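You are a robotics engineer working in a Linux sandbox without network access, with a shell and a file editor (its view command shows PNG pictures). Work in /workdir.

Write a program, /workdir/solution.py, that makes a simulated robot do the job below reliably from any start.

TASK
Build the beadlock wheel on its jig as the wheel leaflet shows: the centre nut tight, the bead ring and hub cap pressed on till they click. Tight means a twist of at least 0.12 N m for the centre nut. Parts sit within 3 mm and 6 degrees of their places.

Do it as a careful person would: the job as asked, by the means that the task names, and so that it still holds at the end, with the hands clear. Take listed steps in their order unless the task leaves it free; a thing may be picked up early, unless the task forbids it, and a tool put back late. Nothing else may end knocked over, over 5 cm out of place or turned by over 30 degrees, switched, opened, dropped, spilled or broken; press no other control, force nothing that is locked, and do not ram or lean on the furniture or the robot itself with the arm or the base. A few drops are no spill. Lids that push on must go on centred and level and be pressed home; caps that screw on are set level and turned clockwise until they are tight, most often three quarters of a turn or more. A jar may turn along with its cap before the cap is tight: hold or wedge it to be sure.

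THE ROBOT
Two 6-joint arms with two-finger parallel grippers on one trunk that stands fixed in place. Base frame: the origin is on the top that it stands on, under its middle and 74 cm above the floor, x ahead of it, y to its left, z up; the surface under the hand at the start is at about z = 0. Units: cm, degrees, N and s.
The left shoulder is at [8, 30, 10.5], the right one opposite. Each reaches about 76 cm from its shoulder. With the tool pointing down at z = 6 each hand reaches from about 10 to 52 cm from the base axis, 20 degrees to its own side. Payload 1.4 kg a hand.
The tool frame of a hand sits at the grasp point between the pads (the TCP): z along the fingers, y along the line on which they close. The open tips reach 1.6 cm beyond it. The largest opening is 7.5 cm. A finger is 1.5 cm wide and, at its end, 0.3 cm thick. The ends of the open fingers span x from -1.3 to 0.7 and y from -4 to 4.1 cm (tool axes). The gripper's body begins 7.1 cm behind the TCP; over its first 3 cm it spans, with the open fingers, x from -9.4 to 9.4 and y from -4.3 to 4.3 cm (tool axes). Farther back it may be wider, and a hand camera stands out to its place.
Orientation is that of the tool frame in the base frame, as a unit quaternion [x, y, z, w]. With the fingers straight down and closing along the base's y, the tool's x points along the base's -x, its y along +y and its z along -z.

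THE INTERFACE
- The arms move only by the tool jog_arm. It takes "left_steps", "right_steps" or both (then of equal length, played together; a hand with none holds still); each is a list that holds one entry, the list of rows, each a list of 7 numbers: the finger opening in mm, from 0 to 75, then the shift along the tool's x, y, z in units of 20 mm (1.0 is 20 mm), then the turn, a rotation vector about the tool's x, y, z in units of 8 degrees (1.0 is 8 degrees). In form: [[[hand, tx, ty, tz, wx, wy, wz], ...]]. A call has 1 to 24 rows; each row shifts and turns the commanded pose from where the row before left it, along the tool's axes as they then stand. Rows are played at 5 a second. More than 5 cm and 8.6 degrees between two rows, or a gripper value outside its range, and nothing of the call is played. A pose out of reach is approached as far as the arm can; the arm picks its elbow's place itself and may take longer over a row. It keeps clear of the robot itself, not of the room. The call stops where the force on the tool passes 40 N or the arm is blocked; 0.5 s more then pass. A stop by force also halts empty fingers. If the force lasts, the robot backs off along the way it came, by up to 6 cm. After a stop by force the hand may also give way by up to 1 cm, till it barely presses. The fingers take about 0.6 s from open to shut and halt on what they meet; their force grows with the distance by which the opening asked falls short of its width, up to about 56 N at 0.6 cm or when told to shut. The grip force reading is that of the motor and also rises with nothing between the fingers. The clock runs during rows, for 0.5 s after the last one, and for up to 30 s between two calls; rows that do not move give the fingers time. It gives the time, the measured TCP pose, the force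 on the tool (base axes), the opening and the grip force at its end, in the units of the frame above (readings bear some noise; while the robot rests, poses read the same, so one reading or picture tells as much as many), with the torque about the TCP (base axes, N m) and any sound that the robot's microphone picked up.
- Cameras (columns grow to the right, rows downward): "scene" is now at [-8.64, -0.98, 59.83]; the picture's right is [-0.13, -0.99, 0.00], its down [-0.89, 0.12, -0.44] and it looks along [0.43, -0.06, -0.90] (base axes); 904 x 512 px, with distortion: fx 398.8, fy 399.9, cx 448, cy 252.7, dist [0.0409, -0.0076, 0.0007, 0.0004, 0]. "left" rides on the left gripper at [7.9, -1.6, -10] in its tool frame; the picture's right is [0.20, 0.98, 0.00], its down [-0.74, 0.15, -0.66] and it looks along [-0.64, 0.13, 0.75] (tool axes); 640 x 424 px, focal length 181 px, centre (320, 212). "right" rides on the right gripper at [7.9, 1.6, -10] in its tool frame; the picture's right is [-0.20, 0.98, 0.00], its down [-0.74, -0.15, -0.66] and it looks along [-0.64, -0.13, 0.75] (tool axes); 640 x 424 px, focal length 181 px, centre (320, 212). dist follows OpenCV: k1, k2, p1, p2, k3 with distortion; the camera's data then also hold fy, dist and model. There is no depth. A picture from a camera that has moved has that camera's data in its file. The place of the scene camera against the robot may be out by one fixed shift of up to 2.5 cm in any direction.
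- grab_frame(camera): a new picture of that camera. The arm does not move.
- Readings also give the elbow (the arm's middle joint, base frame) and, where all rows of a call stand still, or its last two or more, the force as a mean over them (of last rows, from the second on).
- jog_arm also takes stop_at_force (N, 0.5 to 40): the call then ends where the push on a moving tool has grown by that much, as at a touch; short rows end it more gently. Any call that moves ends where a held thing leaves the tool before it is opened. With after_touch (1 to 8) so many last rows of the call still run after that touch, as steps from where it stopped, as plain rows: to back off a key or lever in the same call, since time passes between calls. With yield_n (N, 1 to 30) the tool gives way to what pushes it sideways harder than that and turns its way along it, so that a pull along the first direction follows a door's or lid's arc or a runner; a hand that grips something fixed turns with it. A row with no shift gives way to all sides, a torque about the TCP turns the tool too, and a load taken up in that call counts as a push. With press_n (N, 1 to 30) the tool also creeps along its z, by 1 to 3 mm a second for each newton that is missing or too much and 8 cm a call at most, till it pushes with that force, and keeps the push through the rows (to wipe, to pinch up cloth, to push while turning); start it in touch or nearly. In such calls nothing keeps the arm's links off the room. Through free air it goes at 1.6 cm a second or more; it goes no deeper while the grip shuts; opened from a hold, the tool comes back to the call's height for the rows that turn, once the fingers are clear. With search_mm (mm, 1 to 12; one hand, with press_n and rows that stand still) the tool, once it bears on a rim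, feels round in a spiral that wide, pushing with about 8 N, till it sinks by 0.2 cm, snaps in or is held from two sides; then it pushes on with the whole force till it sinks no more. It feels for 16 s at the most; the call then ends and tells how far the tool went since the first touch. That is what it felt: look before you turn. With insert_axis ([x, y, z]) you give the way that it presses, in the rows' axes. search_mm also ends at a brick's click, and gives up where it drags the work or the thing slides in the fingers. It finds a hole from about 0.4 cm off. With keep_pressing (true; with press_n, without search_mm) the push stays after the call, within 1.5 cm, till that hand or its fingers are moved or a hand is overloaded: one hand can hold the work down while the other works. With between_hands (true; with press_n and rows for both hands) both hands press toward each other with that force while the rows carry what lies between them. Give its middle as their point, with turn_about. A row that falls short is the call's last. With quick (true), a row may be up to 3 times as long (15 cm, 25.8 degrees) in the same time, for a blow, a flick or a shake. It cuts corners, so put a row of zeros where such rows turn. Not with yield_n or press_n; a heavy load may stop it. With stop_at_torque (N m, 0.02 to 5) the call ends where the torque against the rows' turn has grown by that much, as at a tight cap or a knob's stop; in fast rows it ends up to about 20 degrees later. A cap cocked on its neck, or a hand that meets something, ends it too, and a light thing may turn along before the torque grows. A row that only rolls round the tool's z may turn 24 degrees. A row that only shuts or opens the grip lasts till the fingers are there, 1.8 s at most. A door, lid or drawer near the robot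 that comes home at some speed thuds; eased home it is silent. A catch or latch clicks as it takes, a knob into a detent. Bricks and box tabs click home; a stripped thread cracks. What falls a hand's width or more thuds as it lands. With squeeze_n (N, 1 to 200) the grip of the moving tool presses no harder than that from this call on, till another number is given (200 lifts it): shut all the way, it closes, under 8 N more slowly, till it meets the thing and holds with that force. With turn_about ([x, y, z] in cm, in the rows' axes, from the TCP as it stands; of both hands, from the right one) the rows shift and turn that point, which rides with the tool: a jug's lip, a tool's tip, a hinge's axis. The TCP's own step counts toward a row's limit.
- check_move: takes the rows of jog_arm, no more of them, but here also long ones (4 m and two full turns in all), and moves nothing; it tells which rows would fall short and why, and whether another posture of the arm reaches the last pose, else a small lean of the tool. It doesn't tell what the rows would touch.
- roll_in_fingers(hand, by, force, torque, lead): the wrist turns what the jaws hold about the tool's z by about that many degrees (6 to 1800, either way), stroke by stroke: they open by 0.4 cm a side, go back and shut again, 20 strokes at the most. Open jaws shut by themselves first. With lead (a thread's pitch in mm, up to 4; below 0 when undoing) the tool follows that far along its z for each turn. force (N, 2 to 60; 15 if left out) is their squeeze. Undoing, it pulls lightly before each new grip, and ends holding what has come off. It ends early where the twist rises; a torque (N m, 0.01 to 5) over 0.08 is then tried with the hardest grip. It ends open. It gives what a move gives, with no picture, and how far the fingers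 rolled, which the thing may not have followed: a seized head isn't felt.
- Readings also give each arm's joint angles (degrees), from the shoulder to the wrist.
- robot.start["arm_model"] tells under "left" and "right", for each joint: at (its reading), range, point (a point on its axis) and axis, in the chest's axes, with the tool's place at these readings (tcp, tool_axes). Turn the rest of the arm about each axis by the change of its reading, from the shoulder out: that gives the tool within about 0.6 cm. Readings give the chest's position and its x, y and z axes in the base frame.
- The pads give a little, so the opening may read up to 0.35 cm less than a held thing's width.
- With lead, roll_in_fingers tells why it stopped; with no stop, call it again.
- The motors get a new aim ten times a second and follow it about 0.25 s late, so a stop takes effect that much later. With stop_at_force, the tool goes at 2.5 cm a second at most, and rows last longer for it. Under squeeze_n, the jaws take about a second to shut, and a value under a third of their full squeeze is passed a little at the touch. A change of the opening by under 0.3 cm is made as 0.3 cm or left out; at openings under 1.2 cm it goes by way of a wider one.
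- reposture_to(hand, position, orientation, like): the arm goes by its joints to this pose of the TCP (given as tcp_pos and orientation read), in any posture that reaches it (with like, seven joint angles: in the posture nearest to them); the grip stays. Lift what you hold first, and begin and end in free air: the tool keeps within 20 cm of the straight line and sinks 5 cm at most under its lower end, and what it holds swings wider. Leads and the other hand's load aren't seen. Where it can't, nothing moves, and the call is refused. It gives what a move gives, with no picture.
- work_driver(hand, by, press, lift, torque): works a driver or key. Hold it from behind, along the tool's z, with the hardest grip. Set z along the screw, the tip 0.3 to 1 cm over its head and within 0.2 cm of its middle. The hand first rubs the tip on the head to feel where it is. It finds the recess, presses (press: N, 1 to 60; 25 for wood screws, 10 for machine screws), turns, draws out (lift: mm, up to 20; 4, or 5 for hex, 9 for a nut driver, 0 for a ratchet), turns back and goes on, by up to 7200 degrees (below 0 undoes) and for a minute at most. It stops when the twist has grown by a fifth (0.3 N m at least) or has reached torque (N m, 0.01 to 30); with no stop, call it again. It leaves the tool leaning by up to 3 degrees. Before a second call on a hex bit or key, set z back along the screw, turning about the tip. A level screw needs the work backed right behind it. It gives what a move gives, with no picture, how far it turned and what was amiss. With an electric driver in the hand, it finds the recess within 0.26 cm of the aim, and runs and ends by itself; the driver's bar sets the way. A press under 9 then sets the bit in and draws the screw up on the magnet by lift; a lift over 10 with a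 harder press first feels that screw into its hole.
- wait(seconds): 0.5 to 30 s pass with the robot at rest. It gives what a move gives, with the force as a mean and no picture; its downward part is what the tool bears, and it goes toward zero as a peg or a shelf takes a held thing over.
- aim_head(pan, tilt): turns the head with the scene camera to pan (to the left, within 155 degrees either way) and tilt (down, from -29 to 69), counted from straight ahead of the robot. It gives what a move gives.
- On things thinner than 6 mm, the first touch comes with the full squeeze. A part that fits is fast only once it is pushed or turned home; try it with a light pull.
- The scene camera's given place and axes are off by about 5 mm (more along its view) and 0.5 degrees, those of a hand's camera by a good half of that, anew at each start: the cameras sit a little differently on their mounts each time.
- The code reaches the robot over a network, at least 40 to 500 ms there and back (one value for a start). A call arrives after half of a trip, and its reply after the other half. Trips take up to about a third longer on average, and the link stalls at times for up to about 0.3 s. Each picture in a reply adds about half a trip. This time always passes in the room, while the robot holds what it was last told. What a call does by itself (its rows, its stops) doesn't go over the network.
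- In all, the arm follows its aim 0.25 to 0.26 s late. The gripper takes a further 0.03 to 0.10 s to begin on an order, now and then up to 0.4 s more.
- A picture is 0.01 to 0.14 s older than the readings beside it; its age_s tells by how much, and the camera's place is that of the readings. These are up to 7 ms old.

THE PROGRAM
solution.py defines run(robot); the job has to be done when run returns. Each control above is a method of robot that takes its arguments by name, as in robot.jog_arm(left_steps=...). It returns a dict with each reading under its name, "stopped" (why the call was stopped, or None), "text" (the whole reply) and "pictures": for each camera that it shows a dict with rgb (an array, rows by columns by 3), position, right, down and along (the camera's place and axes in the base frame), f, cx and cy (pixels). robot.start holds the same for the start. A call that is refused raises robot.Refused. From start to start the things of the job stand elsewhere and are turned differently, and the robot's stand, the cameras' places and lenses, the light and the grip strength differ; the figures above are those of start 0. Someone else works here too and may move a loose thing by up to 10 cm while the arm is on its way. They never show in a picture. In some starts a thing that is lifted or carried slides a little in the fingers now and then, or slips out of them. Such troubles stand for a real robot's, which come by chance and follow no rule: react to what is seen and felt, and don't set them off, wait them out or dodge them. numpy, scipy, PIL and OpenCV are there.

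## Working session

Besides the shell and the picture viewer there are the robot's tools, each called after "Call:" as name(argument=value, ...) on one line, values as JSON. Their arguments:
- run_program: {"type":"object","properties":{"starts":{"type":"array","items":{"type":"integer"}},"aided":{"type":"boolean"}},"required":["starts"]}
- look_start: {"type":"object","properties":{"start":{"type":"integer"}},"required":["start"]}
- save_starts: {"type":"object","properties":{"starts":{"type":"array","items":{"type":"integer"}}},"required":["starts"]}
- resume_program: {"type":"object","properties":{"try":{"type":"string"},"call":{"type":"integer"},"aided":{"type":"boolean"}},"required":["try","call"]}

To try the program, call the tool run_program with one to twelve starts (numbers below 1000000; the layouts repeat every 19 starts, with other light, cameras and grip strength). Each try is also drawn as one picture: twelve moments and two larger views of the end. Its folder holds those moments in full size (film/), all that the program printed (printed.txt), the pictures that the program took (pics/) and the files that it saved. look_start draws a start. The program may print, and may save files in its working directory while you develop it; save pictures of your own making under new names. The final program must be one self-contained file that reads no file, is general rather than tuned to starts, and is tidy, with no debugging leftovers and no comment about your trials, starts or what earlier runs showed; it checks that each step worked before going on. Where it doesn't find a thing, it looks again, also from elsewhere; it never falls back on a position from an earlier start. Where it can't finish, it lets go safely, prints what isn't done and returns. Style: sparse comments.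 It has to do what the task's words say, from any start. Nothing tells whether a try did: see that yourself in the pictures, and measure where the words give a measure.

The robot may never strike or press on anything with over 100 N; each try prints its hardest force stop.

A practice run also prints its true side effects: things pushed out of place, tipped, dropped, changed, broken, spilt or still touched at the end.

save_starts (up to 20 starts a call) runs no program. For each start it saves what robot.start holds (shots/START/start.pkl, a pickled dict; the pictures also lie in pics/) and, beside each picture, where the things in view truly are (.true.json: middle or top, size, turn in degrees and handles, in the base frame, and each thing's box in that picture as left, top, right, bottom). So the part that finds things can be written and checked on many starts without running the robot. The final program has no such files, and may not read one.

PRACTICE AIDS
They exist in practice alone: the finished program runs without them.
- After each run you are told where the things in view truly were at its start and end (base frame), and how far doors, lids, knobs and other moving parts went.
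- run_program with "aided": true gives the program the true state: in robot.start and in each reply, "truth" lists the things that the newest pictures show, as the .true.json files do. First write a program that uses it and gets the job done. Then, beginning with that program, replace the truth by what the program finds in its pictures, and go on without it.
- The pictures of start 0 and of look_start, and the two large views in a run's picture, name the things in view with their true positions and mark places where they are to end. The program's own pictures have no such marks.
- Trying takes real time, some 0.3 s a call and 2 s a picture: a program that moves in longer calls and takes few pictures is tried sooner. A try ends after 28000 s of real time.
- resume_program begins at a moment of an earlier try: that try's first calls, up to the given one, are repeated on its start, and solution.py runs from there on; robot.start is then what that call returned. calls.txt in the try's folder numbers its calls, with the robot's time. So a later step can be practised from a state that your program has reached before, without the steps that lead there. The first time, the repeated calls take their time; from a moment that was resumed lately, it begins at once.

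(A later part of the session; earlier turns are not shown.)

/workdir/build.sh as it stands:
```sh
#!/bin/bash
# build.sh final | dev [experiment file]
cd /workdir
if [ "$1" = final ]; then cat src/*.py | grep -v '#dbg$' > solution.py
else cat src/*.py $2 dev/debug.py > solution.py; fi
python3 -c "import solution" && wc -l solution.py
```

```bash
cd /workdir; cat src/f_calibration.py src/g_bench.py
```

```text
# ---------------------------------------------------------------- finding the jig, and calibrating on it

def find_disc(view):
    """Where the jig's green disc stands, or None."""
    red, green, blue = np.moveaxis(view.image, 2, 0)
    mask = (green > 1.15 * red) & (green > 1.3 * blue) & (green > 25)
    _, _, stats, centres = cv2.connectedComponentsWithStats(mask.astype(np.uint8))
    for area, centre in sorted(zip(stats[1:, cv2.CC_STAT_AREA], centres[1:].tolist()), reverse=True)[:3]:
        place = view.on_level(centre, 1.7)
        if area > 60 and 7 < area * view.pixel_size(place) ** 2 < 45:
            return place * (1, 1, 0)
    return None


def find_screws(view, jig, reach=1.0):
    """The pixels of the jig's screws that show, by their numbers."""
    half = int(reach / 0.05)
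    ticks = np.arange(-half - 11, half + 12) * 0.05
    patch = lattice(ticks, ticks, [0]).reshape(len(ticks), len(ticks), 3)
    template = cv2.GaussianBlur((norm(patch) > 0.37).astype(np.float32)[half:-half, half:-half], (0, 0), 1)
    found = {}
    for number, screw in enumerate(apply(jig, SCREWS)):
        match = cv2.matchTemplate(view.sample(view.project(screw + patch)).mean(2), template, cv2.TM_CCOEFF_NORMED)
        i, j = np.unravel_index(match.argmax(), match.shape)
        if match[i, j] > 0.8 and 0 < min(i, j) and max(i, j) < 2 * half:
            peak = [(a - c) / (2 * (a - 2 * b + c)) for a, b, c in (match[i - 1:i + 2, j], match[i, j - 1:j + 2])]
            spot = screw + 0.05 * np.array([i - half + peak[0], j - half + peak[1], 0])
            if view.shows(spot + compass(8) * 0.45).all():
                found[number] = view.project(spot)
    return found


def find_jig(view):
    place = find_disc(view)
    if place is None:
        return None
    poses = [view.search(JIG, frame(place, yaw * UP), grid(0.8, 0.1)) for yaw in range(-90, 90, 3)]
    pose, score = max(poses, key=lambda found: found[1])
    return pose if score > 0.2 else None


def calibrate_mount(arm, pictures):
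    """Sets the camera's place on the hand by the outline of the open fingers."""
    backdrop = np.sort([picture["rgb"] for picture in pictures], axis=0)[len(pictures) // 2:].mean(0)
    view = View(dict(pictures[0], rgb=backdrop), arm.mount, [(Hulls(lattice((-9, 3), (-9, 9), (-9, -4))), frame())])
    pieces = finger_pieces(arm.gap)
    tries = [view.search(Hulls(*pieces[:2]), frame(depth * unit(view.eye)), grid(1.2, 0.06))
             for depth in np.arange(-0.75, 0.8, 0.3)]
    pose, _ = max(tries, key=lambda found: found[1])
    pose, score = view.fit(Hulls(*pieces), pose, [0.3, 0.3, 0.3, 0.1, 0.1, 0.1], frame())
    note('mount', arm.side, *difference(pose, frame()), score)  #dbg
    tile(view, [(Hulls(*pieces), pose)], 'mount')  #dbg
    if score > 0.3:
        arm.mount = inverse(pose) @ arm.mount


def viewpoints(room, arm, target, count):
    """Poses that show the target from postures that differ as much as they can."""
    poses = []
    for turn, pitch, distance, slant in itertools.product((-80, -40, 0, 40, 80), (0, 20, 40), (19, 26), (10, 25, 38)):
        turned = tool_turn(heading(target - arm.base) + turn, pitch)
        sight = turned @ rotation(slant * LEFT) @ arm.mount[:3, 2]
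        pose = frame(target - distance * sight - turned @ arm.mount[:3, 3], turned)
        if arm.margin(pose) > 5 and room.clearance(arm, pose) > 1.5 and apply(pose, hand_skin(7.5))[:, 2].min() > Room.CLUTTER + 1.5:
            poses.append(pose)
    if len(poses) < count:
        return []
    postures = np.array([arm.solve(pose) for pose in poses]) * (2, 1, 1, 1, 1.5, 0.5)
    chosen = [int(np.argmax([pose[2, 3] for pose in poses]))]
    while len(chosen) < count:
        chosen.append(int(norm(postures[:, None] - postures[chosen]).min(1).argmax()))
    return [poses[k] for k in chosen[:1] + sorted(chosen[1:], key=lambda k: postures[k, 5])]


class Calibration:
    """Fits the arms' errors and the jig's pose to the pixels of its screws."""

    def __init__(self, arms, jig):
        self.arms, self.jig, self.guess = arms, jig, jig.pose
        self.prior = np.concatenate([np.zeros(6)] + [Arm.USUAL_ERRORS] * len(arms))
        self.spread = np.concatenate([[1.5, 1.5, 0.2, 1, 1, 3]] + [Arm.ERROR_SPREAD] * len(arms))
        self.values = self.prior.copy()
        self.sightings = []

    def jig_pose(self, values):
        return nudged(self.guess, values[:3], values[3:6])

    def add(self, arm, snapshot):
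        view = arm.view(*snapshot)
        place = find_disc(view)
        screws = {} if place is None else find_screws(view, frame(place, self.jig.pose[:3, :3]))
        if len(screws) >= 2:
            self.sightings.append((arm, snapshot[1], view, screws))
            self.fit()
        return len(screws) >= 2

    def linearise(self, arm, joints, view, screws):
        def pixels(values):
            view.pose = arm.kinematics.pose(arm.bent(joints, values[6:])) @ arm.camera_on_tool(values[6:])
            return view.project(apply(self.jig_pose(values), SCREWS[list(screws)])).ravel()

        size = len(arm.errors)
        columns = np.r_[:6, 6 + size * self.arms.index(arm) + np.arange(size)]
        values = self.values[columns]
        expected = pixels(values)
        slopes = np.array([pixels(values + step) - expected for step in np.eye(len(values)) * 1e-3]).T / 1e-3
        noise = 0.12 ** 2 * np.eye(len(expected)) + 0.06 ** 2 * slopes[:, 6:12] @ slopes[:, 6:12].T
        whiten = np.linalg.inv(np.linalg.cholesky(noise))
        return columns, whiten @ slopes, whiten @ (np.ravel(list(screws.values())) - expected)

    def fit(self):
        for tolerance in (1e3, 10, 3):
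            stiffness, pull = np.diag(self.spread ** -2.0), (self.prior - self.values) / self.spread ** 2
            rms = []  #dbg
            for sighting in self.sightings:
                columns, slopes, misses = self.linearise(*sighting)
                weight = 1 / (1 + (misses ** 2).mean() / tolerance ** 2)
                rms.append(np.sqrt((misses ** 2).mean()))  #dbg
                stiffness[np.ix_(columns, columns)] += weight * slopes.T @ slopes
                pull[columns] += weight * slopes.T @ misses
            self.values += np.linalg.solve(stiffness, pull)
        self.rms, self.stiffness = np.array(rms), stiffness  #dbg
        seen = self.jig_pose(self.values)
        self.jig.pose = frame(seen[:3, 3] * (1, 1, 0), heading(seen[:, 0]) * UP)
        for arm, errors in zip(self.arms, self.values[6:].reshape(len(self.arms), -1)):
            arm.errors, arm.stance = errors.copy(), self.jig.pose @ inverse(seen)


# ---------------------------------------------------------------- keeping track of the bench

class Wheel(Thing):
    """What has been built so far. Its frame is the jig's, turned along with the rear half."""

    def __init__(self, jig):
        super().__init__(JIG, jig.pose)
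        self.fitted = []
        self.landmarks = JIG

    def count(self, kind):
        return sum(other is kind for other, _ in self.fitted)

    def seats(self, kind):
        """The poses, in the wheel's frame, in which the part would be in its place."""
        if kind is not WEIGHT:
            return [frame(kind.seat * UP, turn * UP) for turn in np.arange(0, 360, kind.period or 15)]
        taken = [place for other, place in self.fitted if other is WEIGHT]
        return [frame(place) for place in POCKETS + kind.seat * UP if all(norm(place - other) > 1 for other in taken)]

    def add(self, kind, seat):
        self.fitted.append((kind, seat[:3, 3]))
        self.reshape()

    def reshape(self):
        tubes = [(kind, tube) for kind, place in self.fitted for tube in kind.shape.shifted(place).tubes]
        covered = (FRONT.seat + 0.5) * self.count(FRONT)
        self.shape = Shape(*JIG.tubes, *(tube for _, tube in tubes))
        self.landmarks = Shape(*[tube for kind, tube in tubes if kind is not TYRE and tube[5] > covered] or JIG.tubes)

    def locate(self, view):
        """The wheel's pose as it appears in this picture."""
        if self.count(TYRE):
            view = view.behind([Thing(TYRE.shape.shifted(TYRE.seat * UP), self.pose)])
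        pockets_show = self.count(REAR) and not self.count(INNER)
        pose, score = view.fit(self.landmarks, self.pose, [0.08, 0.08, 0.03, 0, 0, 3 * pockets_show])
        tile(view, [(self.landmarks, pose)] + view.blockers[1:2], f'wheel {score:.2f}')  #dbg
        note('  wheel', (pose[:3, 3] - self.place) * 10, heading(pose[:, 0]), score)  #dbg
        self.pose = frame(self.place, pose[:3, :3])
        return pose


class Bench:
    """Finds the jig and the loose parts, and keeps their poses up to date."""

    def __init__(self, robot, room):
        self.robot, self.room = robot, room
        self.workers = []
        self.jig = self.wheel = None
        self.scene_shift = frame()

    @property
    def loose(self):
        return [thing for thing in self.room.things if thing.kind]

    def scene(self):
        picture = self.robot.grab_frame(camera="scene")["pictures"]["scene"]
        view = View(picture, self.scene_shift @ View.reported_pose(picture))
        keep(None, view)  #dbg
        return view.behind(self.room.limbs(arm, arm.joints) for arm in self.room.arms if not self.room.parked(arm))

    def set_up(self):
        self.room.make_way(None)
        for pan in (None, 0, -40, 40):
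            if pan is not None:
                self.robot.aim_head(pan=pan, tilt=58)
            scene = self.scene()
            if (guess := find_jig(scene)) is not None:
                break
        else:
            raise Failure("the jig was not found")
        self.jig = Thing(JIG_PLATE, guess)
        views = self.calibrate()
        self.scene_shift = frame(self.jig.place - guess[:3, 3])
        scene.pose = self.scene_shift @ scene.pose
        self.wheel = Wheel(self.jig)
        self.room.things += [self.jig, self.wheel]
        self.survey(views + [scene], KINDS)

    def calibrate(self):
        calibration, shots = Calibration(self.room.arms, self.jig), {}
        for arm in self.room.arms:
            shots[arm] = []
            for pose in viewpoints(self.room, arm, self.jig.place + UP, 10):
                self.room.travel(arm, pose)
                shots[arm].append(arm.snapshot())
                keep(arm, arm.view(*shots[arm][-1])); DBG['views'][-1]['joints'] = shots[arm][-1][1]  #dbg
            if shots[arm]:
                calibrate_mount(arm, [picture for picture, *_ in shots[arm]])
                if sum(calibration.add(arm, shot) for shot in shots[arm]) >= 5:
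                    self.workers.append(arm)
                note('cal', arm.side, arm.errors[:6], calibration.values[:6], calibration.rms.max(), len(calibration.rms), self.jig.place)  #dbg
                self.room.park(arm)
        if not self.workers:
            raise Failure("neither hand's camera could make out the jig")
        for e, v in zip([e for e in DBG['views'] if 'joints' in e], [arm.view(*shot) for arm in shots for shot in shots[arm]]): e.update(pose=v.pose, tool=v.blockers[0][1])  #dbg
        return [arm.view(*shot) for arm in shots for shot in shots[arm]]

    def missing(self, kind):
        return kind.count - self.wheel.count(kind) - sum(part.kind is kind for part in self.loose)

    def others(self, part):
        return [thing for thing in self.loose + [self.wheel] if thing is not part]

    def is_free(self, pose, kind, but=None):
        return all(norm(thing.place[:2] - pose[:2, 3]) > thing.shape.radius + kind.shape.radius - 0.5
                   for thing in self.loose if thing is not but) and norm(pose[:2, 3] - self.jig.place[:2]) > 4

    def survey(self, views, kinds):
        found = [(support, pose, kind) for kind in kinds for pose, support in tally(views, kind, self.jig.place)]
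        for support, pose, kind in sorted(found, key=lambda entry: -entry[0]):
            if support > 0.15: note('found' if self.is_free(pose, kind) and self.missing(kind) else '  spurned', kind.name, pose[:2, 3], support)  #dbg
            if support > 0.15 and self.missing(kind) and self.is_free(pose, kind):
                self.room.things.append(Thing(kind.shape, pose, kind))
        corners = [thing.place + sign * (thing.shape.radius + 3) for thing in self.loose for sign in (-1, 1)]
        corners += [self.jig.place - 14, self.jig.place + 14, *(self.room.surveyed or [])]
        self.room.surveyed = np.min(corners, axis=0), np.max(corners, axis=0)

    def track(self, view, part):
        """Tells whether the picture shows the part, where it was or where someone has moved it to."""
        view, kind = view.behind(self.others(part)), part.kind
        pose, score = pinpoint(view, kind, part.pose, 0.8)
        first = score  #dbg
        for other, likely in sightings(view, kind, self.jig.place) if score < 0.25 else []:
            if likely > max(0.25, score + 0.1) and norm(other[:3, 3] - part.place) < 14 and self.is_free(other, kind, part):
                pose, score = pinpoint(view, kind, other, 0.3)
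        if first < 0.2 or norm(difference(pose, part.pose)[0]) > 0.8 or norm(view.eye - part.place) < 21: note('  track', kind.name, *difference(pose, part.pose), first, score, round(norm(view.eye - part.place)))  #dbg
        if first < 0.2 or norm(view.eye - part.place) < 21: tile(view, [(part.shape, pose)], f'track {score:.2f}')  #dbg
        if score > 0.14:
            part.pose = pose
        return score > 0.14

    def review(self, view, but=None):
        for part in self.loose:
            in_sight = view.behind(self.others(part)).shows(apply(part.pose, part.shape.skin)).mean() > 0.8
            if part is not but and in_sight and view.pixel_size(part.place) < 0.2:
                self.track(view, part)

    def look_around(self, spot):
        """Pictures of a spot from several sides."""
        views = []
        for arm in sorted(self.workers, key=lambda arm: abs(norm(spot - arm.base) - 32)):
            if not views:
                for pose in viewpoints(self.room, arm, spot, 4):
                    self.room.make_way(arm)
                    self.room.travel(arm, pose)
                    views.append(arm.look())
        return views

    def search(self, kind, spot):
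        views = self.look_around(spot * (1, 1, 0))
        self.room.make_way(None)
        self.survey(views + [self.scene()], [kind])
        if self.missing(kind):
            raise Failure(f"the {kind.name} was not found")

    def find(self, kind):
        if not any(part.kind is kind for part in self.loose):
            self.search(kind, self.jig.place)
        return next(part for part in self.loose if part.kind is kind)
```

```bash
cd /workdir; cat src/h_handling.py src/i_fastening.py src/j_job.py; cat dev/debug.py dev/mock.py dev/lib.py dev/tiles.py dev/crops.py dev/where.py dev/ed.py
```

```text
# ---------------------------------------------------------------- picking and placing

PAD = np.array([0, 0, FINGERTIP - 0.45])
GRIP_ROOM = 1.3


class Lost(Failure):
    """The part is not where it should be."""


def grasps(part, yaws, pitch):
    _, height, offset = part.kind.grip
    lowest = max(apply(frame(turn=-pitch * LEFT), lattice((-0.55, 0.6), [0], [FINGERTIP]) - PAD)[:, 2])
    turns = [tool_turn(yaw, pitch) for yaw in yaws]
    return [frame(part.place + (height + lowest) * UP + turn @ (side * LEFT - PAD), turn)
            for turn in turns for side in {offset, -offset}]


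def look_rise(kind):
    """How far above its grasp the hand stops to look at a part."""
    return 1.5 + min(kind.shape.height - kind.grip[1], 2)


class Handling:
    def __init__(self, bench):
        self.bench, self.room, self.wheel = bench, bench.room, bench.wheel

    def cost(self, arm, pose, gap, rise, skip):
        """How awkward a pose is, if the tool must also come straight down to it from the given rise."""
        joints = arm.solve(pose)
        margin = arm.kinematics.margin(joints)
        if margin < 3 or (margin := min(margin, arm.margin(nudged(pose, rise * UP)))) < 3:
            return np.inf
        room = self.room.elbow_room(arm, apply(pose, hand_skin(round(gap, 1))), skip)
        return (4 * max(1.6 - room, 0) ** 2 + 0.06 * max(8 - margin, 0) ** 2 + (joints[5] / 110) ** 2
                + (joints[0] / 100) ** 2 + 0.2 * max(-20 - joints[1], 0) + (max(60 - joints[2], 0) / 20) ** 2)

    def best_seat(self, arm, part, grip):
        """The cost and pose of the seat that suits this grip best."""
        kind, seats = part.kind, self.wheel.seats(part.kind)
        if kind is WEIGHT:
            # The stud has to pass between the fingers.
            facing = heading(inverse(grip)[:, 1]) - 90
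            seats = [nudged(seat, turn=(heading(seat[:, 3]) + turn - facing) * UP) for seat in seats for turn in (0, 180)]
        costs = [self.cost(arm, self.wheel.pose @ seat @ inverse(grip), kind.grip[0] + GRIP_ROOM, kind.entry + 1.5,
                           [part, self.wheel]) for seat in seats]
        return min(costs), seats[np.argmin(costs)]

    def plan(self, part):
        """The arm and grasp that serve best for both picking the part up and seating it."""
        best = np.inf, None, None
        for pitch, arm in itertools.product((0, 8, 16, 24, 32), self.bench.workers):
            floor = (pitch / 16) ** 2
            if floor > best[0]:
                break
            poses = grasps(part, heading(part.place - arm.base) + np.arange(-105, 106, 15), pitch)
            costs = [floor + self.cost(arm, pose, part.kind.grip[0] + GRIP_ROOM, look_rise(part.kind), [part])
                     + 0.5 * (norm(difference(pose, arm.pose)[1]) > 5) for pose in poses]
            for k in np.argsort(costs)[:6 if part.kind.period or part.kind is TYRE else 1]:
                if costs[k] < best[0]:
                    cost = costs[k] + self.best_seat(arm, part, inverse(poses[k]) @ part.pose)[0]
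                    if cost < best[0]:
                        best = cost, arm, poses[k]
        if best[1] is None:
            raise Failure(f"no hand can bring the {part.kind.name} to the jig")
        note('plan', part.kind.name, best[1].side, best[0], 'pitch', 180 - tilt_of(best[2]), best[1].solve(best[2]))  #dbg
        return best[1:]

    def approach(self, part):
        """Brings a hand over the part, till a picture from there bears out the plan."""
        arm, grasp = self.plan(part)
        for _ in range(4):
            self.room.make_way(arm)
            arm.opening, expected = 7.5, part.place
            self.room.travel(arm, nudged(grasp, look_rise(part.kind) * UP))
            view = arm.look()
            self.bench.review(view, but=part)
            if not self.bench.track(view, part):
                break
            looker, (arm, grasp) = arm, self.plan(part)
            if arm is looker and norm(part.place - expected) < 1.5:
                return arm, grasp
        raise Lost(f"the {part.kind.name} is not where it was")

    def pick(self, part):
        kind = part.kind
        arm, grasp = self.approach(part)
        arm.opening = min(kind.grip[0] + GRIP_ROOM, 7.5)
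        above = nudged(grasp, look_rise(kind) * UP)
        if norm(difference(above, arm.pose)[1]) > 5:
            self.room.travel(arm, above)
        else:
            arm.move(above, 0.5)
        self.room.slide(arm, grasp)
        arm.settle(grasp, 0.1, 0.2)
        arm.grip = inverse(arm.pose) @ part.pose
        arm.grip[1, 3] = np.sign(arm.grip[1, 3]) * kind.grip[2]
        arm.set_fingers(0, squeeze_n=25)
        note('gripped', arm.gap, arm.reply[arm.side + '_grip_force'], arm.grip[:3, 3])  #dbg
        if abs(arm.gap - kind.grip[0]) > 0.4:
            raise Lost(f"the fingers missed the {kind.name}")
        arm.load = part
        return arm

    @staticmethod
    def check_hold(arm):
        if arm.gap < arm.load.kind.grip[0] - 0.8:
            raise Lost(f"the {arm.load.kind.name} slipped out of the fingers")

    def measure_grip(self, arm, view):
        """Fits the held part in the picture: it may have slid along the pads or pivoted between them."""
        self.check_hold(arm)
        view, kind, tool = view.behind([self.wheel]), arm.load.kind, arm.pose
        expected = tool @ arm.grip
        lever = expected[:3, 3] - apply(tool, PAD)
        spread = [np.r_[size * axis, 0, 0, 0] for size, axis in zip((0.15, 0.03, 0.08), tool[:3, :3].T)]
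        spread += [size * np.r_[np.radians(np.cross(axis, lever)), axis]
                   for size, axis in zip((0.5, 2, 2 * (kind in (REAR, TYRE))), tool[:3, :3].T)]
        pose, score = view.fit(kind.shape, expected, np.transpose(spread))
        note('  grip', *(np.array(difference(inverse(tool) @ pose, arm.grip)) * [[10], [1]]), score, likeness(view, kind, pose), arm.gap)  #dbg
        tile(view, [(kind.shape, pose)], f'grip {score:.2f}')  #dbg
        DBG['views'][-1].update(held=KINDS.index(kind), wheel=(self.wheel.shape.tubes, self.wheel.pose))  #dbg
        arm.grip = inverse(tool) @ pose
        return Thing(kind.shape, pose)

    def line_up(self, arm, seat):
        """Holds the part just over its seat, by sight. Returns the tool's pose for the part seated."""
        for _ in range(3):
            view = arm.look()
            held = self.measure_grip(arm, view)
            goal = self.wheel.locate(view.behind([held])) @ seat @ inverse(arm.grip)
            shift, turn = difference(goal, arm.pose)
            arm.settle(nudged(goal, (arm.load.kind.entry + 0.5) * UP), sway=0.2)
            if norm(shift[:2]) < 0.3 and norm(turn) < 3:
                break
        return goal

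    def work_in(self, arm, goal):
        """Lowers the part on the arm's own give, and circles where it catches."""
        radius = 0
        while radius < 0.55:
            height = arm.pose[2, 3] - goal[2, 3]
            push = nudged(goal, max(height - (0.6 if radius else 1.2), -0.4) * UP)
            circle = [nudged(push, radius * spoke) for spoke in compass(12)] + [push] if radius else []
            arm.follow(line(nudged(goal, height * UP), push, 0.25) + circle + [push], free=False)
            left = arm.pose[2, 3] - goal[2, 3]
            note('  work', radius, height, '->', difference(arm.pose, goal)[0] * 10, arm.force, arm.gap)  #dbg
            self.check_hold(arm)
            if left < max(0.2, min(0.45, arm.load.kind.entry / 2)) and push[2, 3] < goal[2, 3] - 0.2:
                return True
            radius = radius + 0.17 if left > push[2, 3] - goal[2, 3] + 0.3 else 0
        return False

    def seat(self, arm):
        """Carries the held part to the wheel and sets it in its place."""
        part, kind = arm.load, arm.load.kind
        _, seat = self.best_seat(arm, part, arm.grip)

        def hover():
            return nudged(self.wheel.pose @ seat @ inverse(arm.grip), (kind.entry + 0.6) * UP)

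        self.room.travel(arm, self.room.raised(arm, hover(), self.room.clear_height(arm, hover(), 0.6)))
        if arm.pose[2, 3] > hover()[2, 3] + 1:
            self.measure_grip(arm, arm.look())
        self.room.slide(arm, hover())
        for _ in range(3):
            if self.work_in(arm, self.line_up(arm, seat)):
                return seat
            arm.move(nudged(arm.pose, (hover()[2, 3] - arm.pose[2, 3]) * UP), free=False)
        raise Failure(f"the {kind.name} would not go into its place")

    def let_go(self, arm):
        arm.set_fingers(arm.gap + (0.6 if arm.load.kind is WEIGHT else 0.9))
        arm.load = None
        self.room.rise(arm)
        arm.set_fingers(7.5)

    def put_back(self, arm):
        goal = arm.load.pose @ inverse(arm.grip)
        self.room.travel(arm, nudged(goal, 0.8 * UP))
        arm.move(nudged(goal, -0.2 * UP), 0.3, free=False)
        self.let_go(arm)

    def check_seated(self, arm, kind, seat):
        view = arm.look()
        expected = self.wheel.locate(view) @ seat
        view = view.behind([self.wheel])
        view.blockers[-1] = Shape(*self.wheel.shape.tubes[:-len(kind.shape.tubes)]), self.wheel.pose
        pose, score = view.fit(kind.shape, expected, [0.1, 0.1, 0.05, 1, 1, 0])
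        note('seated', kind.name, *(np.array(difference(pose, expected)) * [[10], [1]]), score, likeness(view, kind, pose))  #dbg
        tile(view, [(kind.shape, pose)], 'seated')  #dbg

    def fit(self, part):
        arm = self.pick(part)
        seat = self.seat(arm)
        self.room.things.remove(part)
        self.wheel.add(part.kind, seat)
        self.let_go(arm)
        self.check_seated(arm, part.kind, seat)
        return arm


# ---------------------------------------------------------------- pressing and tightening

NUT_TRAVEL, THREAD_PITCH = 0.7, 0.125
NUT_TORQUE = 0.24
PEG_PLAY = 8


class Fastening:
    def __init__(self, bench):
        self.bench, self.room, self.wheel = bench, bench.room, bench.wheel

    def over_stud(self, arm, centre, height, turn=0, pitch=0):
        """The tool's pose with the fingertips at this height on the wheel's axis."""
        turned = tool_turn(heading(centre - arm.base) + turn, pitch)
        return frame(centre * (1, 1, 0) + height * UP - turned @ (-0.05, 0, FINGERTIP), turned)

    def reach_over(self, height, opening, turn=0):
        """Brings the handier arm over the stud. Returns it, and where it sees the wheel."""
        def handiness(arm):
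            margin = arm.margin(self.over_stud(arm, self.wheel.place, height + 1))
            return min(margin, 6) + (not self.room.parked(arm))

        arm = max(self.bench.workers, key=handiness)
        self.room.make_way(arm)
        arm.opening = 7.5
        pose = self.over_stud(arm, self.wheel.place, height, turn)
        self.room.travel(arm, self.room.raised(arm, pose, pose[2, 3] + 1))
        centre = self.wheel.locate(arm.look())[:3, 3]
        arm.set_fingers(opening)
        return arm, centre

    def press_home(self, kind):
        top = kind.seat + kind.shape.height
        for turn in (0, 70, -70):
            arm, centre = self.reach_over(top, 4.6 if kind is BEAD else 0, turn)
            pose = self.over_stud(arm, centre, top, turn)
            arm.settle(nudged(pose, 0.4 * UP), 0.1, 0.2)
            arm.move(pose, 0.25, free=False)
            heard = len(arm.sounds)
            for force in range(6, 35, 4):
                arm.press(pose, force)
                note('  press', force, *(np.array(difference(arm.pose, pose)) * [[10], [1]]), arm.force)  #dbg
                if clicked := "snap" in arm.sounds[heard:]:
                    break
            arm.press(pose, 0)
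            self.room.rise(arm)
            if clicked:
                return
        raise Failure(f"the {kind.name} did not click")

    def tighten(self):
        arm, centre = self.reach_over(NUT.seat + 0.3, 3.0)
        turned = 0

        def pose(turn):
            sunk = min(turned / 360 * THREAD_PITCH, NUT_TRAVEL)
            return self.over_stud(arm, centre, NUT.seat + 0.3 - 0.72 * sunk, turn)

        def angle():
            return wrap(heading(arm.pose[:, 1]) - heading(pose(0)[:, 1]))

        def swing(to, **options):
            steps = np.linspace(angle(), to, int(abs(to - angle()) / 6.2) + 2)[1:]
            arm.follow([pose(turn) for turn in steps], **options)

        span = [turn for turn in range(-115, 116, 5) if arm.margin(nudged(pose(turn), 0.8 * UP)) > 4]
        for _ in range(20):
            swing(span[-1])
            arm.settle(pose(span[-1]), 0.12, 0.15)
            arm.set_fingers(0, squeeze_n=28)
            try:
                swing(span[0], free=False, stop_at_torque=0.12)
                snug = False
            except Stopped:
                snug = True
            turned += span[-1] - angle()
            note('  stroke', turned, difference(arm.pose, pose(angle()))[0] * 10, arm.force, arm.torque, arm.gap)  #dbg
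            arm.set_fingers(3.0)
            if snug:
                break
        swing(40)
        arm.settle(pose(40), 0.08, 0.15)
        arm.look()  #dbg
        arm.set_fingers(0, squeeze_n=45)
        for turn in range(37, -60, -3):
            arm.follow([pose(turn)], free=False)
            note('  twist', turn, angle(), difference(arm.pose, pose(angle()))[0] * 10, arm.force, arm.torque, arm.gap)  #dbg
            if arm.torque[2] > NUT_TORQUE:
                break
        arm.look()  #dbg
        swing(angle() + PEG_PLAY, free=False)
        arm.set_fingers(3.0)
        self.room.rise(arm)
        self.wheel.fitted[-1] = NUT, (NUT.seat - NUT_TRAVEL) * UP
        self.wheel.reshape()
        arm.set_fingers(7.5); self.wheel.locate(arm.look())  #dbg


# ---------------------------------------------------------------- the job

class Job:
    def __init__(self, robot):
        self.room = Room([Arm(robot, side) for side in ("left", "right")])
        self.bench = Bench(robot, self.room)

    def free_hands(self):
        """Puts down what is still held. Returns where a part was lost, if one was."""
        spot = None
        for arm in self.room.arms:
            if arm.load is not None:
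                arm.set_fingers(0)
                if abs(arm.gap - arm.load.kind.grip[0]) < 0.5:
                    Handling(self.bench).put_back(arm)
                else:
                    arm.load, spot = None, arm.pose[:3, 3]
            if not self.room.parked(arm):
                arm.set_fingers(arm.gap + 1)
                self.room.rise(arm, Room.CLUTTER + 4)
                arm.set_fingers(7.5)
        return spot

    def fit(self, kind):
        for _ in range(5):
            part = self.bench.find(kind)
            try:
                return Handling(self.bench).fit(part)
            except Failure as trouble:
                print(f"Trying again: {trouble}")
                note('TROUBLE', trouble)  #dbg
                spot = self.free_hands()
                if spot is not None or isinstance(trouble, Lost):
                    self.room.things.remove(part)
                    self.lost = kind, part.place if spot is None else spot; checkpoint(self, 'lost')  #dbg
                    self.bench.search(kind, part.place if spot is None else spot)
        raise Failure(f"the {kind.name} could not be fitted")

    def build(self):
        if self.bench.jig is None:  #dbg
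            self.bench.set_up()  #dbg
        for kind in KINDS:
            while self.bench.wheel.count(kind) < kind.count:
                checkpoint(self, kind.name)  #dbg
                self.fit(kind)
                if kind is NUT:
                    Fastening(self.bench).tighten()
                elif kind in (BEAD, CAP):
                    Fastening(self.bench).press_home(kind)
        checkpoint(self, 'end')  #dbg
        self.room.make_way(None)
        self.bench.scene()  #dbg


def run(robot):
    if 'RESUME' in globals(): DBG['calls'] = RESUME_AT; return restore(robot, RESUME).build()  #dbg
    Job(robot).build()


import pickle, time, traceback
np.set_printoptions(precision=2, suppress=True, linewidth=200)
DBG = dict(notes=[], tiles=[], views=[], trace=[], calls=0, states={})
def note(*a):
    DBG['notes'].append(f"[{DBG['calls']}] " + ' '.join(f'{x:.2f}' if isinstance(x, (float, np.floating)) else str(x) for x in a))
def overlay(view, items, size=500, box=None, pad=8, gamma=.6):
    pix = [view.edges(s, p, gap=2)[1] for s, p in items]
    if box is None:
        a = np.vstack(pix[:2] + [view.project(items[0][1][None, :3, 3])]); c = (a.min(0) + a.max(0)) / 2; h = max((a.max(0) - a.min(0)).max() / 2 + pad, 28)
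    else: c, h = np.array(box[:2]), box[2]
    k = size / 2 / h; M = np.array([[k, 0, size / 2 - k * c[0]], [0, k, size / 2 - k * c[1]]])
    im = cv2.warpAffine(view.image, M, (size, size), flags=cv2.INTER_CUBIC); im = (255 * (np.clip(im, 0, 255) / 255) ** gamma).astype('u1')[..., ::-1].copy()
    for px, col in zip(pix, [(255, 255, 0), (255, 0, 255), (0, 255, 0), (0, 0, 255)] * 9):
        for u in px: cv2.circle(im, tuple(np.round((u - c) * k + size / 2).astype(int).tolist()), int(size > 330), col, -1)
    return im
def label(im, t):
    cv2.putText(im, t, (3, 14), 0, 0.45, (0, 0, 0), 3); cv2.putText(im, t, (3, 14), 0, 0.45, (0, 255, 255), 1); return im
def sheet(ims, cols, out):
    ims = list(ims)
    while len(ims) % cols: ims.append(ims[0] * 0)
    cv2.imwrite(out, np.vstack([np.hstack(ims[i:i + cols]) for i in range(0, len(ims), cols)]))
def tile(view, items, text):
    DBG['tiles'].append((DBG['calls'], text, cv2.imencode('.png', label(overlay(view, items, 300), f"{DBG['calls']} {text}"))[1]))
def keep(arm, view):
    view.call = DBG['calls']
    DBG['views'].append(dict(call=DBG['calls'], pic=DBG['pic'], pose=view.pose, side=arm and arm.side, tool=arm and arm.pose, gap=arm and arm.gap, grip=arm and arm.grip, truth=DBG.get('truth')))
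    return view
def trace(arm, rows, options):
    DBG['trace'].append((DBG['calls'], arm.side, rows, arm.aim, arm.joints, 0, arm.force, arm.torque, arm.pose, arm.gap))
def checkpoint(job, name):
    note('=====', name)
    import io
    class P(pickle.Pickler):
        def persistent_id(s, o):
            if isinstance(o, Spy): return 'robot'
            if isinstance(o, type) and o.__name__ in ('Job', 'Arm', 'Room', 'Thing', 'Shape', 'Kinematics', 'Bench', 'Handling', 'Fastening', 'Wheel'): return o.__name__
            if isinstance(o, Kind): return 'K' + str(KINDS.index(o))
    f = io.BytesIO(); P(f).dump(job); DBG['states'][DBG['calls']] = f.getvalue()
def restore(robot, blob):
    import io
    class U(pickle.Unpickler):
        def persistent_load(s, i): return robot if i == 'robot' else globals()[i] if i in globals() else KINDS[int(i[1:])]
    job = U(io.BytesIO(blob)).load()
    for t in job.room.things:
        if t.kind: t.shape = t.kind.shape
    return job
class Spy:
    def __init__(s, robot): s.robot, s.start, s.Refused = robot, robot.start, robot.Refused
    def __getattr__(s, name):
        def call(**k):
            DBG['calls'] += 1
            r = getattr(s.robot, name)(**k)
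            if r.get('pictures'):
                p = dict(list(r['pictures'].values())[0]); p['rgb'] = cv2.imencode('.png', np.ascontiguousarray(p['rgb']))[1]; DBG['pic'] = p; DBG['truth'] = r.get('truth')
            extra = {a: b for a, b in r.items() if a not in s.start and a not in ('truth',) and 'mean' not in a and 'joints allow' not in a and a != 'taken'}
            if extra and name != 'check_move': note('EXTRA', name, extra)
            return r
        return call
_run = run
def run(robot):
    t = time.process_time()
    try: _run(Spy(robot))
    except Exception: print(traceback.format_exc()[-900:]); note(traceback.format_exc())
    print('calls', DBG['calls'], 'pics', len(DBG['views']), 'cpu', round(time.process_time() - t))
    open('notes.txt', 'w').write('\n'.join(DBG['notes']) + '\n')
    pickle.dump(DBG, open('dbg.pkl', 'wb'))
from lib import *
import lib, json
NM={'tyre':'crawler tyre'}
class Mock:
    class Refused(Exception): pass
    def __init__(s,i):
        s.start=pickle.load(open(f'/workdir/shots/{i}/start.pkl','rb')); s.r=dict(s.start); s.n=0; s.width=0
        s.k={d:Kinematics(s.start['arm_model'][d],frame(s.start['chest position'])) for d in ('left','right')}; s.p={d:s.k[d].tool for d in s.k}
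    def jog_arm(s,left_steps=None,right_steps=None,**o):
        d='left' if left_steps else 'right'; DBG['calls']+=1
        for r in (left_steps or right_steps)[0]:
            assert norm(np.array(r[1:4]))*2<5 and norm(np.array(r[4:]))*8<8.6
            s.p[d]=s.p[d]@frame(np.array(r[1:4])*2,np.array(r[4:])*8); s.n+=1
        q=s.k[d].solve(s.p[d]); s.r.update({d+'_tcp_pos':s.p[d][:3,3],d+'_orientation':Rotation.from_matrix(s.p[d][:3,:3]).as_quat(),d+'_joint angles':np.insert(q,2,0),d+'_finger_gap':max(r[0]/10,s.width)})
        return dict(s.r)
def make(i):
    m=Mock(i); job=Job(m); b=job.bench; T={}
    for c in ('scene','left','right'):
        for t in json.load(open(f'/workdir/shots/{i}/pics/000_{c}.true.json'))['things']: T[t['name'],tuple(t['centre'])]=t
    tr=next(t['centre'] for t in T.values() if t['name']=='gearbox leaflet'); J=frame([tr[0]-33.85,tr[1]-49.5,0])
    for a in job.room.arms: job.room.park(a)
    b.jig=Thing(JIG_PLATE,J); b.wheel=Wheel(b.jig); b.workers=[a for a in job.room.arms if viewpoints(job.room,a,J[:3,3]+UP,10)]; job.room.things+=[b.jig,b.wheel]
    lib.tally=lambda v,k,m,*a:[(frame([*t['centre'][:2],0],(t['yaw'])*UP),1) for t in T.values() if t['name']==NM.get(k.name,k.name)]
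    b.survey([],KINDS); return m,job
if __name__=='__main__':
  for i in map(int,sys.argv[1:] or range(19)):
    m,job=make(i); b,h,room=job.bench,Handling(job.bench),job.room; out=[]; t=time.time()
    for k in KINDS:
        for part in [p for p in b.loose if p.kind is k]:
            try:
                arm,g=h.plan(part); c=float(DBG['notes'][-1].split(' pitch')[0].split()[-1]); room.make_way(arm); arm.opening=k.grip[0]+1.3; m.width=0
                cl=room.elbow_room(arm,apply(g,hand_skin(round(arm.opening,1))),[part])
                room.travel(arm,nudged(g,look_rise(k)*UP)); room.slide(arm,g); m.width=k.grip[0]; arm.set_fingers(0); arm.load=part; arm.grip=inverse(arm.pose)@part.pose
                seat=h.best_seat(arm,part,arm.grip)[1]; goal=b.wheel.pose@seat@inverse(arm.grip); room.travel(arm,nudged(goal,(k.entry+.6)*UP)); arm.move(goal); arm.load=None; room.things.remove(part); b.wheel.add(k,seat); room.rise(arm)
                out.append(f"{k.name[:2]}:{arm.side[0]}{180-tilt_of(g):.0f}"+(f"c{c:.0f}" if c>5 else '')+(f"!{cl:.1f}" if cl<1 else ''))
            except Failure as e: out.append(f'{k.name}: {e}'); arm.load=None
    print(i,''.join(a.side[0] for a in b.workers),*out,m.n,round(time.time()-t))
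import glob,pickle,sys
import numpy as np
def run(r): pass
for _f in sorted(glob.glob('/workdir/src/*.py'))+['/workdir/dev/debug.py']: exec(compile(open(_f).read(),_f,'exec'))
def load(r): return pickle.load(open(glob.glob(f'/workdir/runs/{r}')[0]+'/dbg.pkl','rb'))
def view_of(e):
    p=dict(e['pic']); p['rgb']=cv2.imdecode(p['rgb'],1)
    v=View(p,e['pose'],[(hand_solid(e['gap']),e['tool'])] if e['side'] else []); v.call=e['call']; return v
import sys,pickle,cv2,numpy as np,glob
d=pickle.load(open(glob.glob(f'/workdir/runs/{sys.argv[1]}')[0]+'/dbg.pkl','rb'))
lo,hi=map(int,sys.argv[2:4]); key=sys.argv[4] if len(sys.argv)>4 else ''
ims=[cv2.imdecode(t[2],1) for t in d['tiles'] if lo<=t[0]<=hi and key in t[1]][:25]; c=min(5,len(ims))
while len(ims)%c: ims.append(ims[0]*0)
cv2.imwrite('/workdir/v/a.png',np.vstack([np.hstack(ims[i:i+c]) for i in range(0,len(ims),c)]))
from lib import *
d=load(sys.argv[1]); calls=list(map(int,sys.argv[3:])); h=float(sys.argv[2]); ims=[]
for e in d['views']:
    if e['call'] in calls or not calls:
        v=view_of(e); c=v.project(apply(e['tool'],[(0,0,1.5)]))[0] if e['side'] else v.size/2
        ims.append(label(overlay(v,[],400,(*c,h)),str(e['call'])))
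sheet(ims,min(len(ims),4),'/workdir/v/a.png')
from lib import *
d=load(sys.argv[1]); ims=[]; R=float(sys.argv[2]) if len(sys.argv)>2 else 3.6
for e in d['views']:
    if 'where' in e:
        v=view_of(e); c=apply(e['where'],UP*.8); a=unit(c-v.eye); r=unit(np.cross(a,e['where'][:3,2])); u=np.cross(r,a)
        P=c+np.linspace(-R,R,600)[None,:,None]*r+np.linspace(R*.55,-R*.55,330)[:,None,None]*u
        im=v.sample(v.project(P)); im=(255*np.clip(im/np.percentile(im,98),0,1)**.5).astype('u1')[...,::-1].copy()
        ims.append(label(im,f"{e['call']} elev {np.degrees(np.arcsin(-a@e['where'][:3,2])):.0f} dist {norm(c-v.eye):.1f}"))
sheet(ims,2,'/workdir/v/a.png')
def sub(f,a,b,n=1):
    f='/workdir/'+f; s=open(f).read(); assert a in s,(f,a); assert n!=1 or s.count(a)==1,('many',f,a); open(f,'w').write(s.replace(a,b))
```

```bash
cd /workdir; grep -n "def shows" -A8 src/b_vision.py; grep -n "view.shows(points, " src/*.py; ./build.sh dev
```

```text
65:    def shows(self, points):
66-        pixels = self.project(points)
67-        seen = ((pixels > 3) & (pixels < self.size - 4)).all(1)
68-        for solid, pose in self.blockers:
69-            back = inverse(pose)
70-            seen &= ~solid.hides(apply(back, self.eye), apply(back, points))
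71-        return seen
72-
73-    def edges(self, shape, pose, gap=2.0):
src/d_parts.py:160:    seen = view.shows(points, [(FRONT.shape, pose)])
1565 solution.py
```

```bash
cd /workdir; sed -i 's/seen = view.shows(points, \[(FRONT.shape, pose)\])/seen = view.behind([Thing(FRONT.shape, pose)]).shows(points)/' src/d_parts.py; python3 -m pyflakes solution.py 2>&1 | head; ./build.sh dev
```

```text
python3.13: No module named pyflakes
1565 solution.py
```

Call:
run_program(starts=[0,1,2,4], aided=true)

```text
start 0: the program ran to its end; ended at 1689 s after 665 calls; force stops 0; side effects: none; picture: runs/024_start0/film.png
truly, at the start (base frame, cm): rear rim half middle [32.8, 15.9, 3.3], turned -74.0 degrees; brass weight middle [32.5, -8.9, 1.1], turned 11.0 degrees; brass weight middle [34.1, -4.5, 1.1], turned -111.0 degrees; brass weight middle [18.6, 0.1, 1.1], turned -89.0 degrees; brass weight middle [34.2, -25.6, 1.1], turned -179.0 degrees; inner ring middle [9.7, 6.4, 1.3], turned -72.0 degrees; crawler tyre middle [45.9, 16.9, 2.0], turned -179.0 degrees; front rim half middle [39.4, 2.5, 1.0], turned -169.0 degrees; bead ring middle [48.2, 4.0, 0.5], turned 155.0 degrees; centre nut middle [12.5, -11.5, 0.5], turned -163.0 degrees; hub cap middle [41.9, -5.8, 0.6], turned -73.0 degrees; thumb nut middle [42.2, 36.9, 0.6], turned -90.0 degrees; thumb nut middle [42.2, 41.9, 0.6], turned -90.0 degrees; scrap tray middle [30.2, 37.9, 1.1], turned -90.0 degrees; gearbox cover middle [41.7, 52.4, 1.7], turned -90.0 degrees; gearbox leaflet middle [63.1, 53.4, 13.3], turned -90.0 degrees
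truly, at the end (base frame, cm): rear rim half middle [21.7, 2.7, 3.3], turned -90.0 degrees; brass weight middle [22.8, 3.8, 1.8], turned 20.0 degrees; brass weight middle [20.6, 1.7, 1.8], turned -112.0 degrees; brass weight middle [22.8, 1.7, 1.8], turned -78.0 degrees; brass weight middle [20.6, 3.7, 1.8], turned -83.0 degrees; inner ring middle [21.7, 2.7, 1.6], turned -90.0 degrees; crawler tyre middle [29.7, 3.7, 3.7], turned 153.0 degrees; front rim half middle [30.1, 3.7, 5.2], turned -162.0 degrees; bead ring middle [30.3, 3.7, 6.1], turned 46.0 degrees; centre nut middle [31.7, 3.1, 6.5], turned 151.0 degrees; hub cap middle [29.8, 4.8, 6.7], turned 23.0 degrees; wheel leaflet middle [63.1, 2.9, 13.3], turned -90.0 degrees; scrap tray middle [30.2, 37.9, 1.1], turned -90.0 degrees; thumb nut middle [42.2, 36.9, 0.6], turned -90.0 degrees
Trying again: the tyre would not go into its place
Trying again: the front rim half would not go into its place
Trying again: the bead ring would not go into its place
Traceback (most recent call last):
  File "solution.py", line 1561, in run
    try: _run(Spy(robot))
         ~~~~^^^^^^^^^^^^
  File "solution.py", line 1497, in run
    Job(robot).build()
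    ~~~~~~~~~~~~~~~~^^
  File "solution.py", line 1489, in build
    Fastening(self.bench).press_home(kind)
    ~~~~~~~~~~~~~~~~~~~~~~~~~~~~~~~~^^^^^^
  File "solution.py", line 1391, in press_home
    raise Failure(f"the {kind.name} did not click")
<run_path>.Failure: the hub cap did not click

calls 665 pics 84 cpu 46

start 1: the program ran to its end; ended at 701 s after 327 calls; force stops 0; side effects: none; picture: runs/024_start1/film.png
truly, at the start (base frame, cm): rear rim half middle [44.6, -46.6, 3.3], turned -96.0 degrees; brass weight middle [37.4, -42.9, 1.1], turned -75.0 degrees; brass weight middle [28.6, -27.7, 1.1], turned -169.0 degrees; brass weight middle [33.1, -45.4, 1.1], turned 6.0 degrees; brass weight middle [32.9, -24.8, 1.1], turned 17.0 degrees; inner ring middle [11.8, -10.4, 1.3], turned 78.0 degrees; crawler tyre middle [38.9, -15.1, 2.0], turned -93.0 degrees; front rim half middle [14.5, -53.4, 1.0], turned 60.0 degrees; bead ring middle [26.2, -48.7, 0.5], turned -144.0 degrees; centre nut middle [42.7, -36.6, 0.5], turned 167.0 degrees; hub cap middle [38.8, -39.4, 0.6], turned 13.0 degrees; output gear middle [37.2, 30.4, 0.9], turned -90.0 degrees; gearbox cover middle [41.7, 12.4, 1.7], turned -90.0 degrees; gearbox leaflet middle [63.1, 13.4, 13.3], turned -90.0 degrees; thumb nut middle [42.2, 1.9, 0.6], turned -90.0 degrees; thumb nut middle [42.2, -3.1, 0.6], turned -90.0 degrees
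truly, at the end (base frame, cm): crawler tyre middle [29.2, -36.1, 4.5], turned -94.0 degrees; front rim half middle [29.2, -36.0, 6.1], turned 95.0 degrees; bead ring middle [29.2, -36.0, 7.0], turned -113.0 degrees; centre nut middle [29.2, -36.1, 7.6], turned 171.0 degrees; hub cap middle [29.2, -36.1, 8.8], turned -15.0 degrees; output gear middle [37.2, 30.4, 0.9], turned -90.0 degrees; gearbox cover middle [41.7, 12.4, 1.7], turned -90.0 degrees; scrap tray middle [30.2, -2.1, 1.1], turned -90.0 degrees; thumb nut middle [42.2, -3.1, 0.6], turned -90.0 degrees; thumb nut middle [42.2, 1.9, 0.6], turned -90.0 degrees; wheel leaflet middle [60.3, -41.1, 13.3], turned -90.0 degrees; gearbox leaflet middle [63.1, 13.4, 13.3], turned -90.0 degrees
calls 327 pics 55 cpu 24

start 2: the program ran to its end; ended at 453 s after 208 calls; force stops 0; side effects: none; picture: runs/024_start2/film.png
truly, at the start (base frame, cm): rear rim half middle [24.3, -11.2, 3.3], turned 50.0 degrees; brass weight middle [22.3, -1.3, 1.1], turned 158.0 degrees; brass weight middle [32.3, -4.3, 1.1], turned 96.0 degrees; brass weight middle [35.6, 12.2, 1.1], turned 177.0 degrees; brass weight middle [41.1, 13.5, 1.1], turned 42.0 degrees; inner ring middle [23.9, 14.0, 1.3], turned -82.0 degrees; crawler tyre middle [35.9, 22.9, 2.0], turned 82.0 degrees; front rim half middle [41.6, 1.3, 1.0], turned -82.0 degrees; bead ring middle [16.7, 5.1, 0.5], turned 43.0 degrees; centre nut middle [40.3, 9.2, 0.5], turned -20.0 degrees; hub cap middle [25.9, -19.9, 0.6], turned -166.0 degrees; thumb nut middle [42.2, 36.9, 0.6], turned -90.0 degrees; thumb nut middle [42.2, 41.9, 0.6], turned -90.0 degrees; scrap tray middle [30.2, 37.9, 1.1], turned -90.0 degrees; gearbox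 cover middle [41.7, 52.4, 1.7], turned -90.0 degrees; gearbox leaflet middle [63.1, 53.4, 13.3], turned -90.0 degrees
truly, at the end (base frame, cm): rear rim half middle [25.2, -2.6, 3.9], turned 103.0 degrees; brass weight middle [26.4, -3.1, 2.2], turned 151.0 degrees; brass weight middle [24.3, -3.5, 2.1], turned 114.0 degrees; brass weight middle [23.9, -1.5, 2.6], turned -179.0 degrees; brass weight middle [26.0, -1.0, 2.7], turned 111.0 degrees; inner ring middle [25.1, -2.2, 2.2], turned -159.0 degrees; crawler tyre middle [30.6, 3.5, 4.3], turned 102.0 degrees; front rim half middle [41.6, 1.3, 1.0], turned -82.0 degrees; bead ring middle [16.7, 5.1, 0.5], turned 43.0 degrees; centre nut middle [40.3, 9.2, 0.5], turned -20.0 degrees; hub cap middle [25.9, -19.9, 0.6], turned -166.0 degrees; scrap tray middle [30.2, 37.9, 1.1], turned -90.0 degrees; thumb nut middle [42.2, 36.9, 0.6], turned -90.0 degrees; thumb nut middle [42.2, 41.9, 0.6], turned -90.0 degrees; gearbox cover middle [41.7, 52.4, 1.7], turned -90.0 degrees
Trying again: stopped in row 6 (left hand): the held thing left the tool; the commanded pose is now the measured one
  ~~~~~~~~~^^^^^^^^^^^^^^^^^^^^^^^^^
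  File "solution.py", line 521, in play
    raise Stopped(trouble)
<run_path>.Stopped: stopped in row 6 (left hand): the held thing left the tool; the commanded pose is now the measured one

During handling of the above exception, another exception occurred:

Traceback (most recent call last):
  File "solution.py", line 1561, in run
    try: _run(Spy(robot))
         ~~~~^^^^^^^^^^^^
  File "solution.py", line 1497, in run
    Job(robot).build()
    ~~~~~~~~~~~~~~~~^^
  File "solution.py", line 1485, in build
    self.fit(kind)
    ~~~~~~~~^^^^^^
  File "solution.py", line 1476, in fit
    self.bench.search(kind, part.place if spot is None else spot)
    ~~~~~~~~~~~~~~~~~^^^^^^^^^^^^^^^^^^^^^^^^^^^^^^^^^^^^^^^^^^^^
  File "solution.py", line 1133, in search
    raise Failure(f"the {kind.name} was not found")
<run_path>.Failure: the tyre was not found

calls 208 pics 53 cpu 34

start 4: the program ran to its end; ended at 1191 s after 527 calls; force stops 0; side effects: none; picture: runs/024_start4/film.png
truly, at the start (base frame, cm): rear rim half middle [16.8, -18.3, 3.3], turned -143.0 degrees; brass weight middle [36.7, -10.8, 1.1], turned 14.0 degrees; brass weight middle [41.0, -13.5, 1.1], turned -80.0 degrees; brass weight middle [29.3, 7.8, 1.1], turned -10.0 degrees; brass weight middle [22.4, 8.5, 1.1], turned -174.0 degrees; inner ring middle [4.7, 10.9, 1.3], turned -80.0 degrees; crawler tyre middle [39.0, 4.3, 2.0], turned -173.0 degrees; front rim half middle [22.3, -31.4, 1.0], turned 86.0 degrees; bead ring middle [33.7, 20.1, 0.5], turned 139.0 degrees; centre nut middle [29.6, -17.8, 0.5], turned 65.0 degrees; hub cap middle [32.4, -13.6, 0.6], turned 43.0 degrees; thumb nut middle [37.2, 31.9, 0.6], turned -90.0 degrees; thumb nut middle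 [37.2, 36.9, 0.6], turned -90.0 degrees; scrap tray middle [25.2, 32.9, 1.1], turned -90.0 degrees; gearbox cover middle [36.7, 47.4, 1.7], turned -90.0 degrees; gearbox leaflet middle [58.1, 48.4, 13.3], turned -90.0 degrees
truly, at the end (base frame, cm): rear rim half middle [16.7, -2.1, 3.3], turned -102.0 degrees; brass weight middle [15.4, -2.9, 1.8], turned 44.0 degrees; brass weight middle [15.9, -0.8, 1.8], turned 8.0 degrees; brass weight middle [17.9, -1.3, 1.8], turned -30.0 degrees; brass weight middle [17.5, -3.4, 1.8], turned 173.0 degrees; inner ring middle [16.7, -2.1, 1.6], turned 165.0 degrees; crawler tyre middle [25.1, -1.0, 3.6], turned 178.0 degrees; front rim half middle [22.2, -31.1, 1.0], turned 99.0 degrees; bead ring middle [33.7, 20.1, 0.5], turned 139.0 degrees; centre nut middle [29.6, -17.8, 0.5], turned 65.0 degrees; hub cap middle [32.4, -13.6, 0.6], turned 43.0 degrees; scrap tray middle [25.2, 32.9, 1.1], turned -90.0 degrees; thumb nut middle [37.2, 31.9, 0.6], turned -90.0 degrees; thumb nut middle [37.2, 36.9, 0.6], turned -90.0 degrees; gearbox cover middle [36.7, 47.4, 1.7], turned -90.0 degrees; gearbox leaflet middle [58.1, 48.4, 13.3], turned -90.0 degrees
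Trying again: the tyre would not go into its place
Trying again: the tyre would not go into its place
Trying again: the front rim half is not where it was
Trying again: the front rim half would not go into its place
Trying again: the front rim half would not go into its place
Trying again: the front rim half would not go into its place
Trying again: the front rim half would not go into its place
Traceback (most recent call last):
  File "solution.py", line 1561, in run
    try: _run(Spy(robot))
         ~~~~^^^^^^^^^^^^
  File "solution.py", line 1497, in run
    Job(robot).build()
    ~~~~~~~~~~~~~~~~^^
  File "solution.py", line 1485, in build
    self.fit(kind)
    ~~~~~~~~^^^^^^
  File "solution.py", line 1477, in fit
    raise Failure(f"the {kind.name} could not be fitted")
<run_path>.Failure: the front rim half could not be fitted

calls 527 pics 85 cpu 45
```

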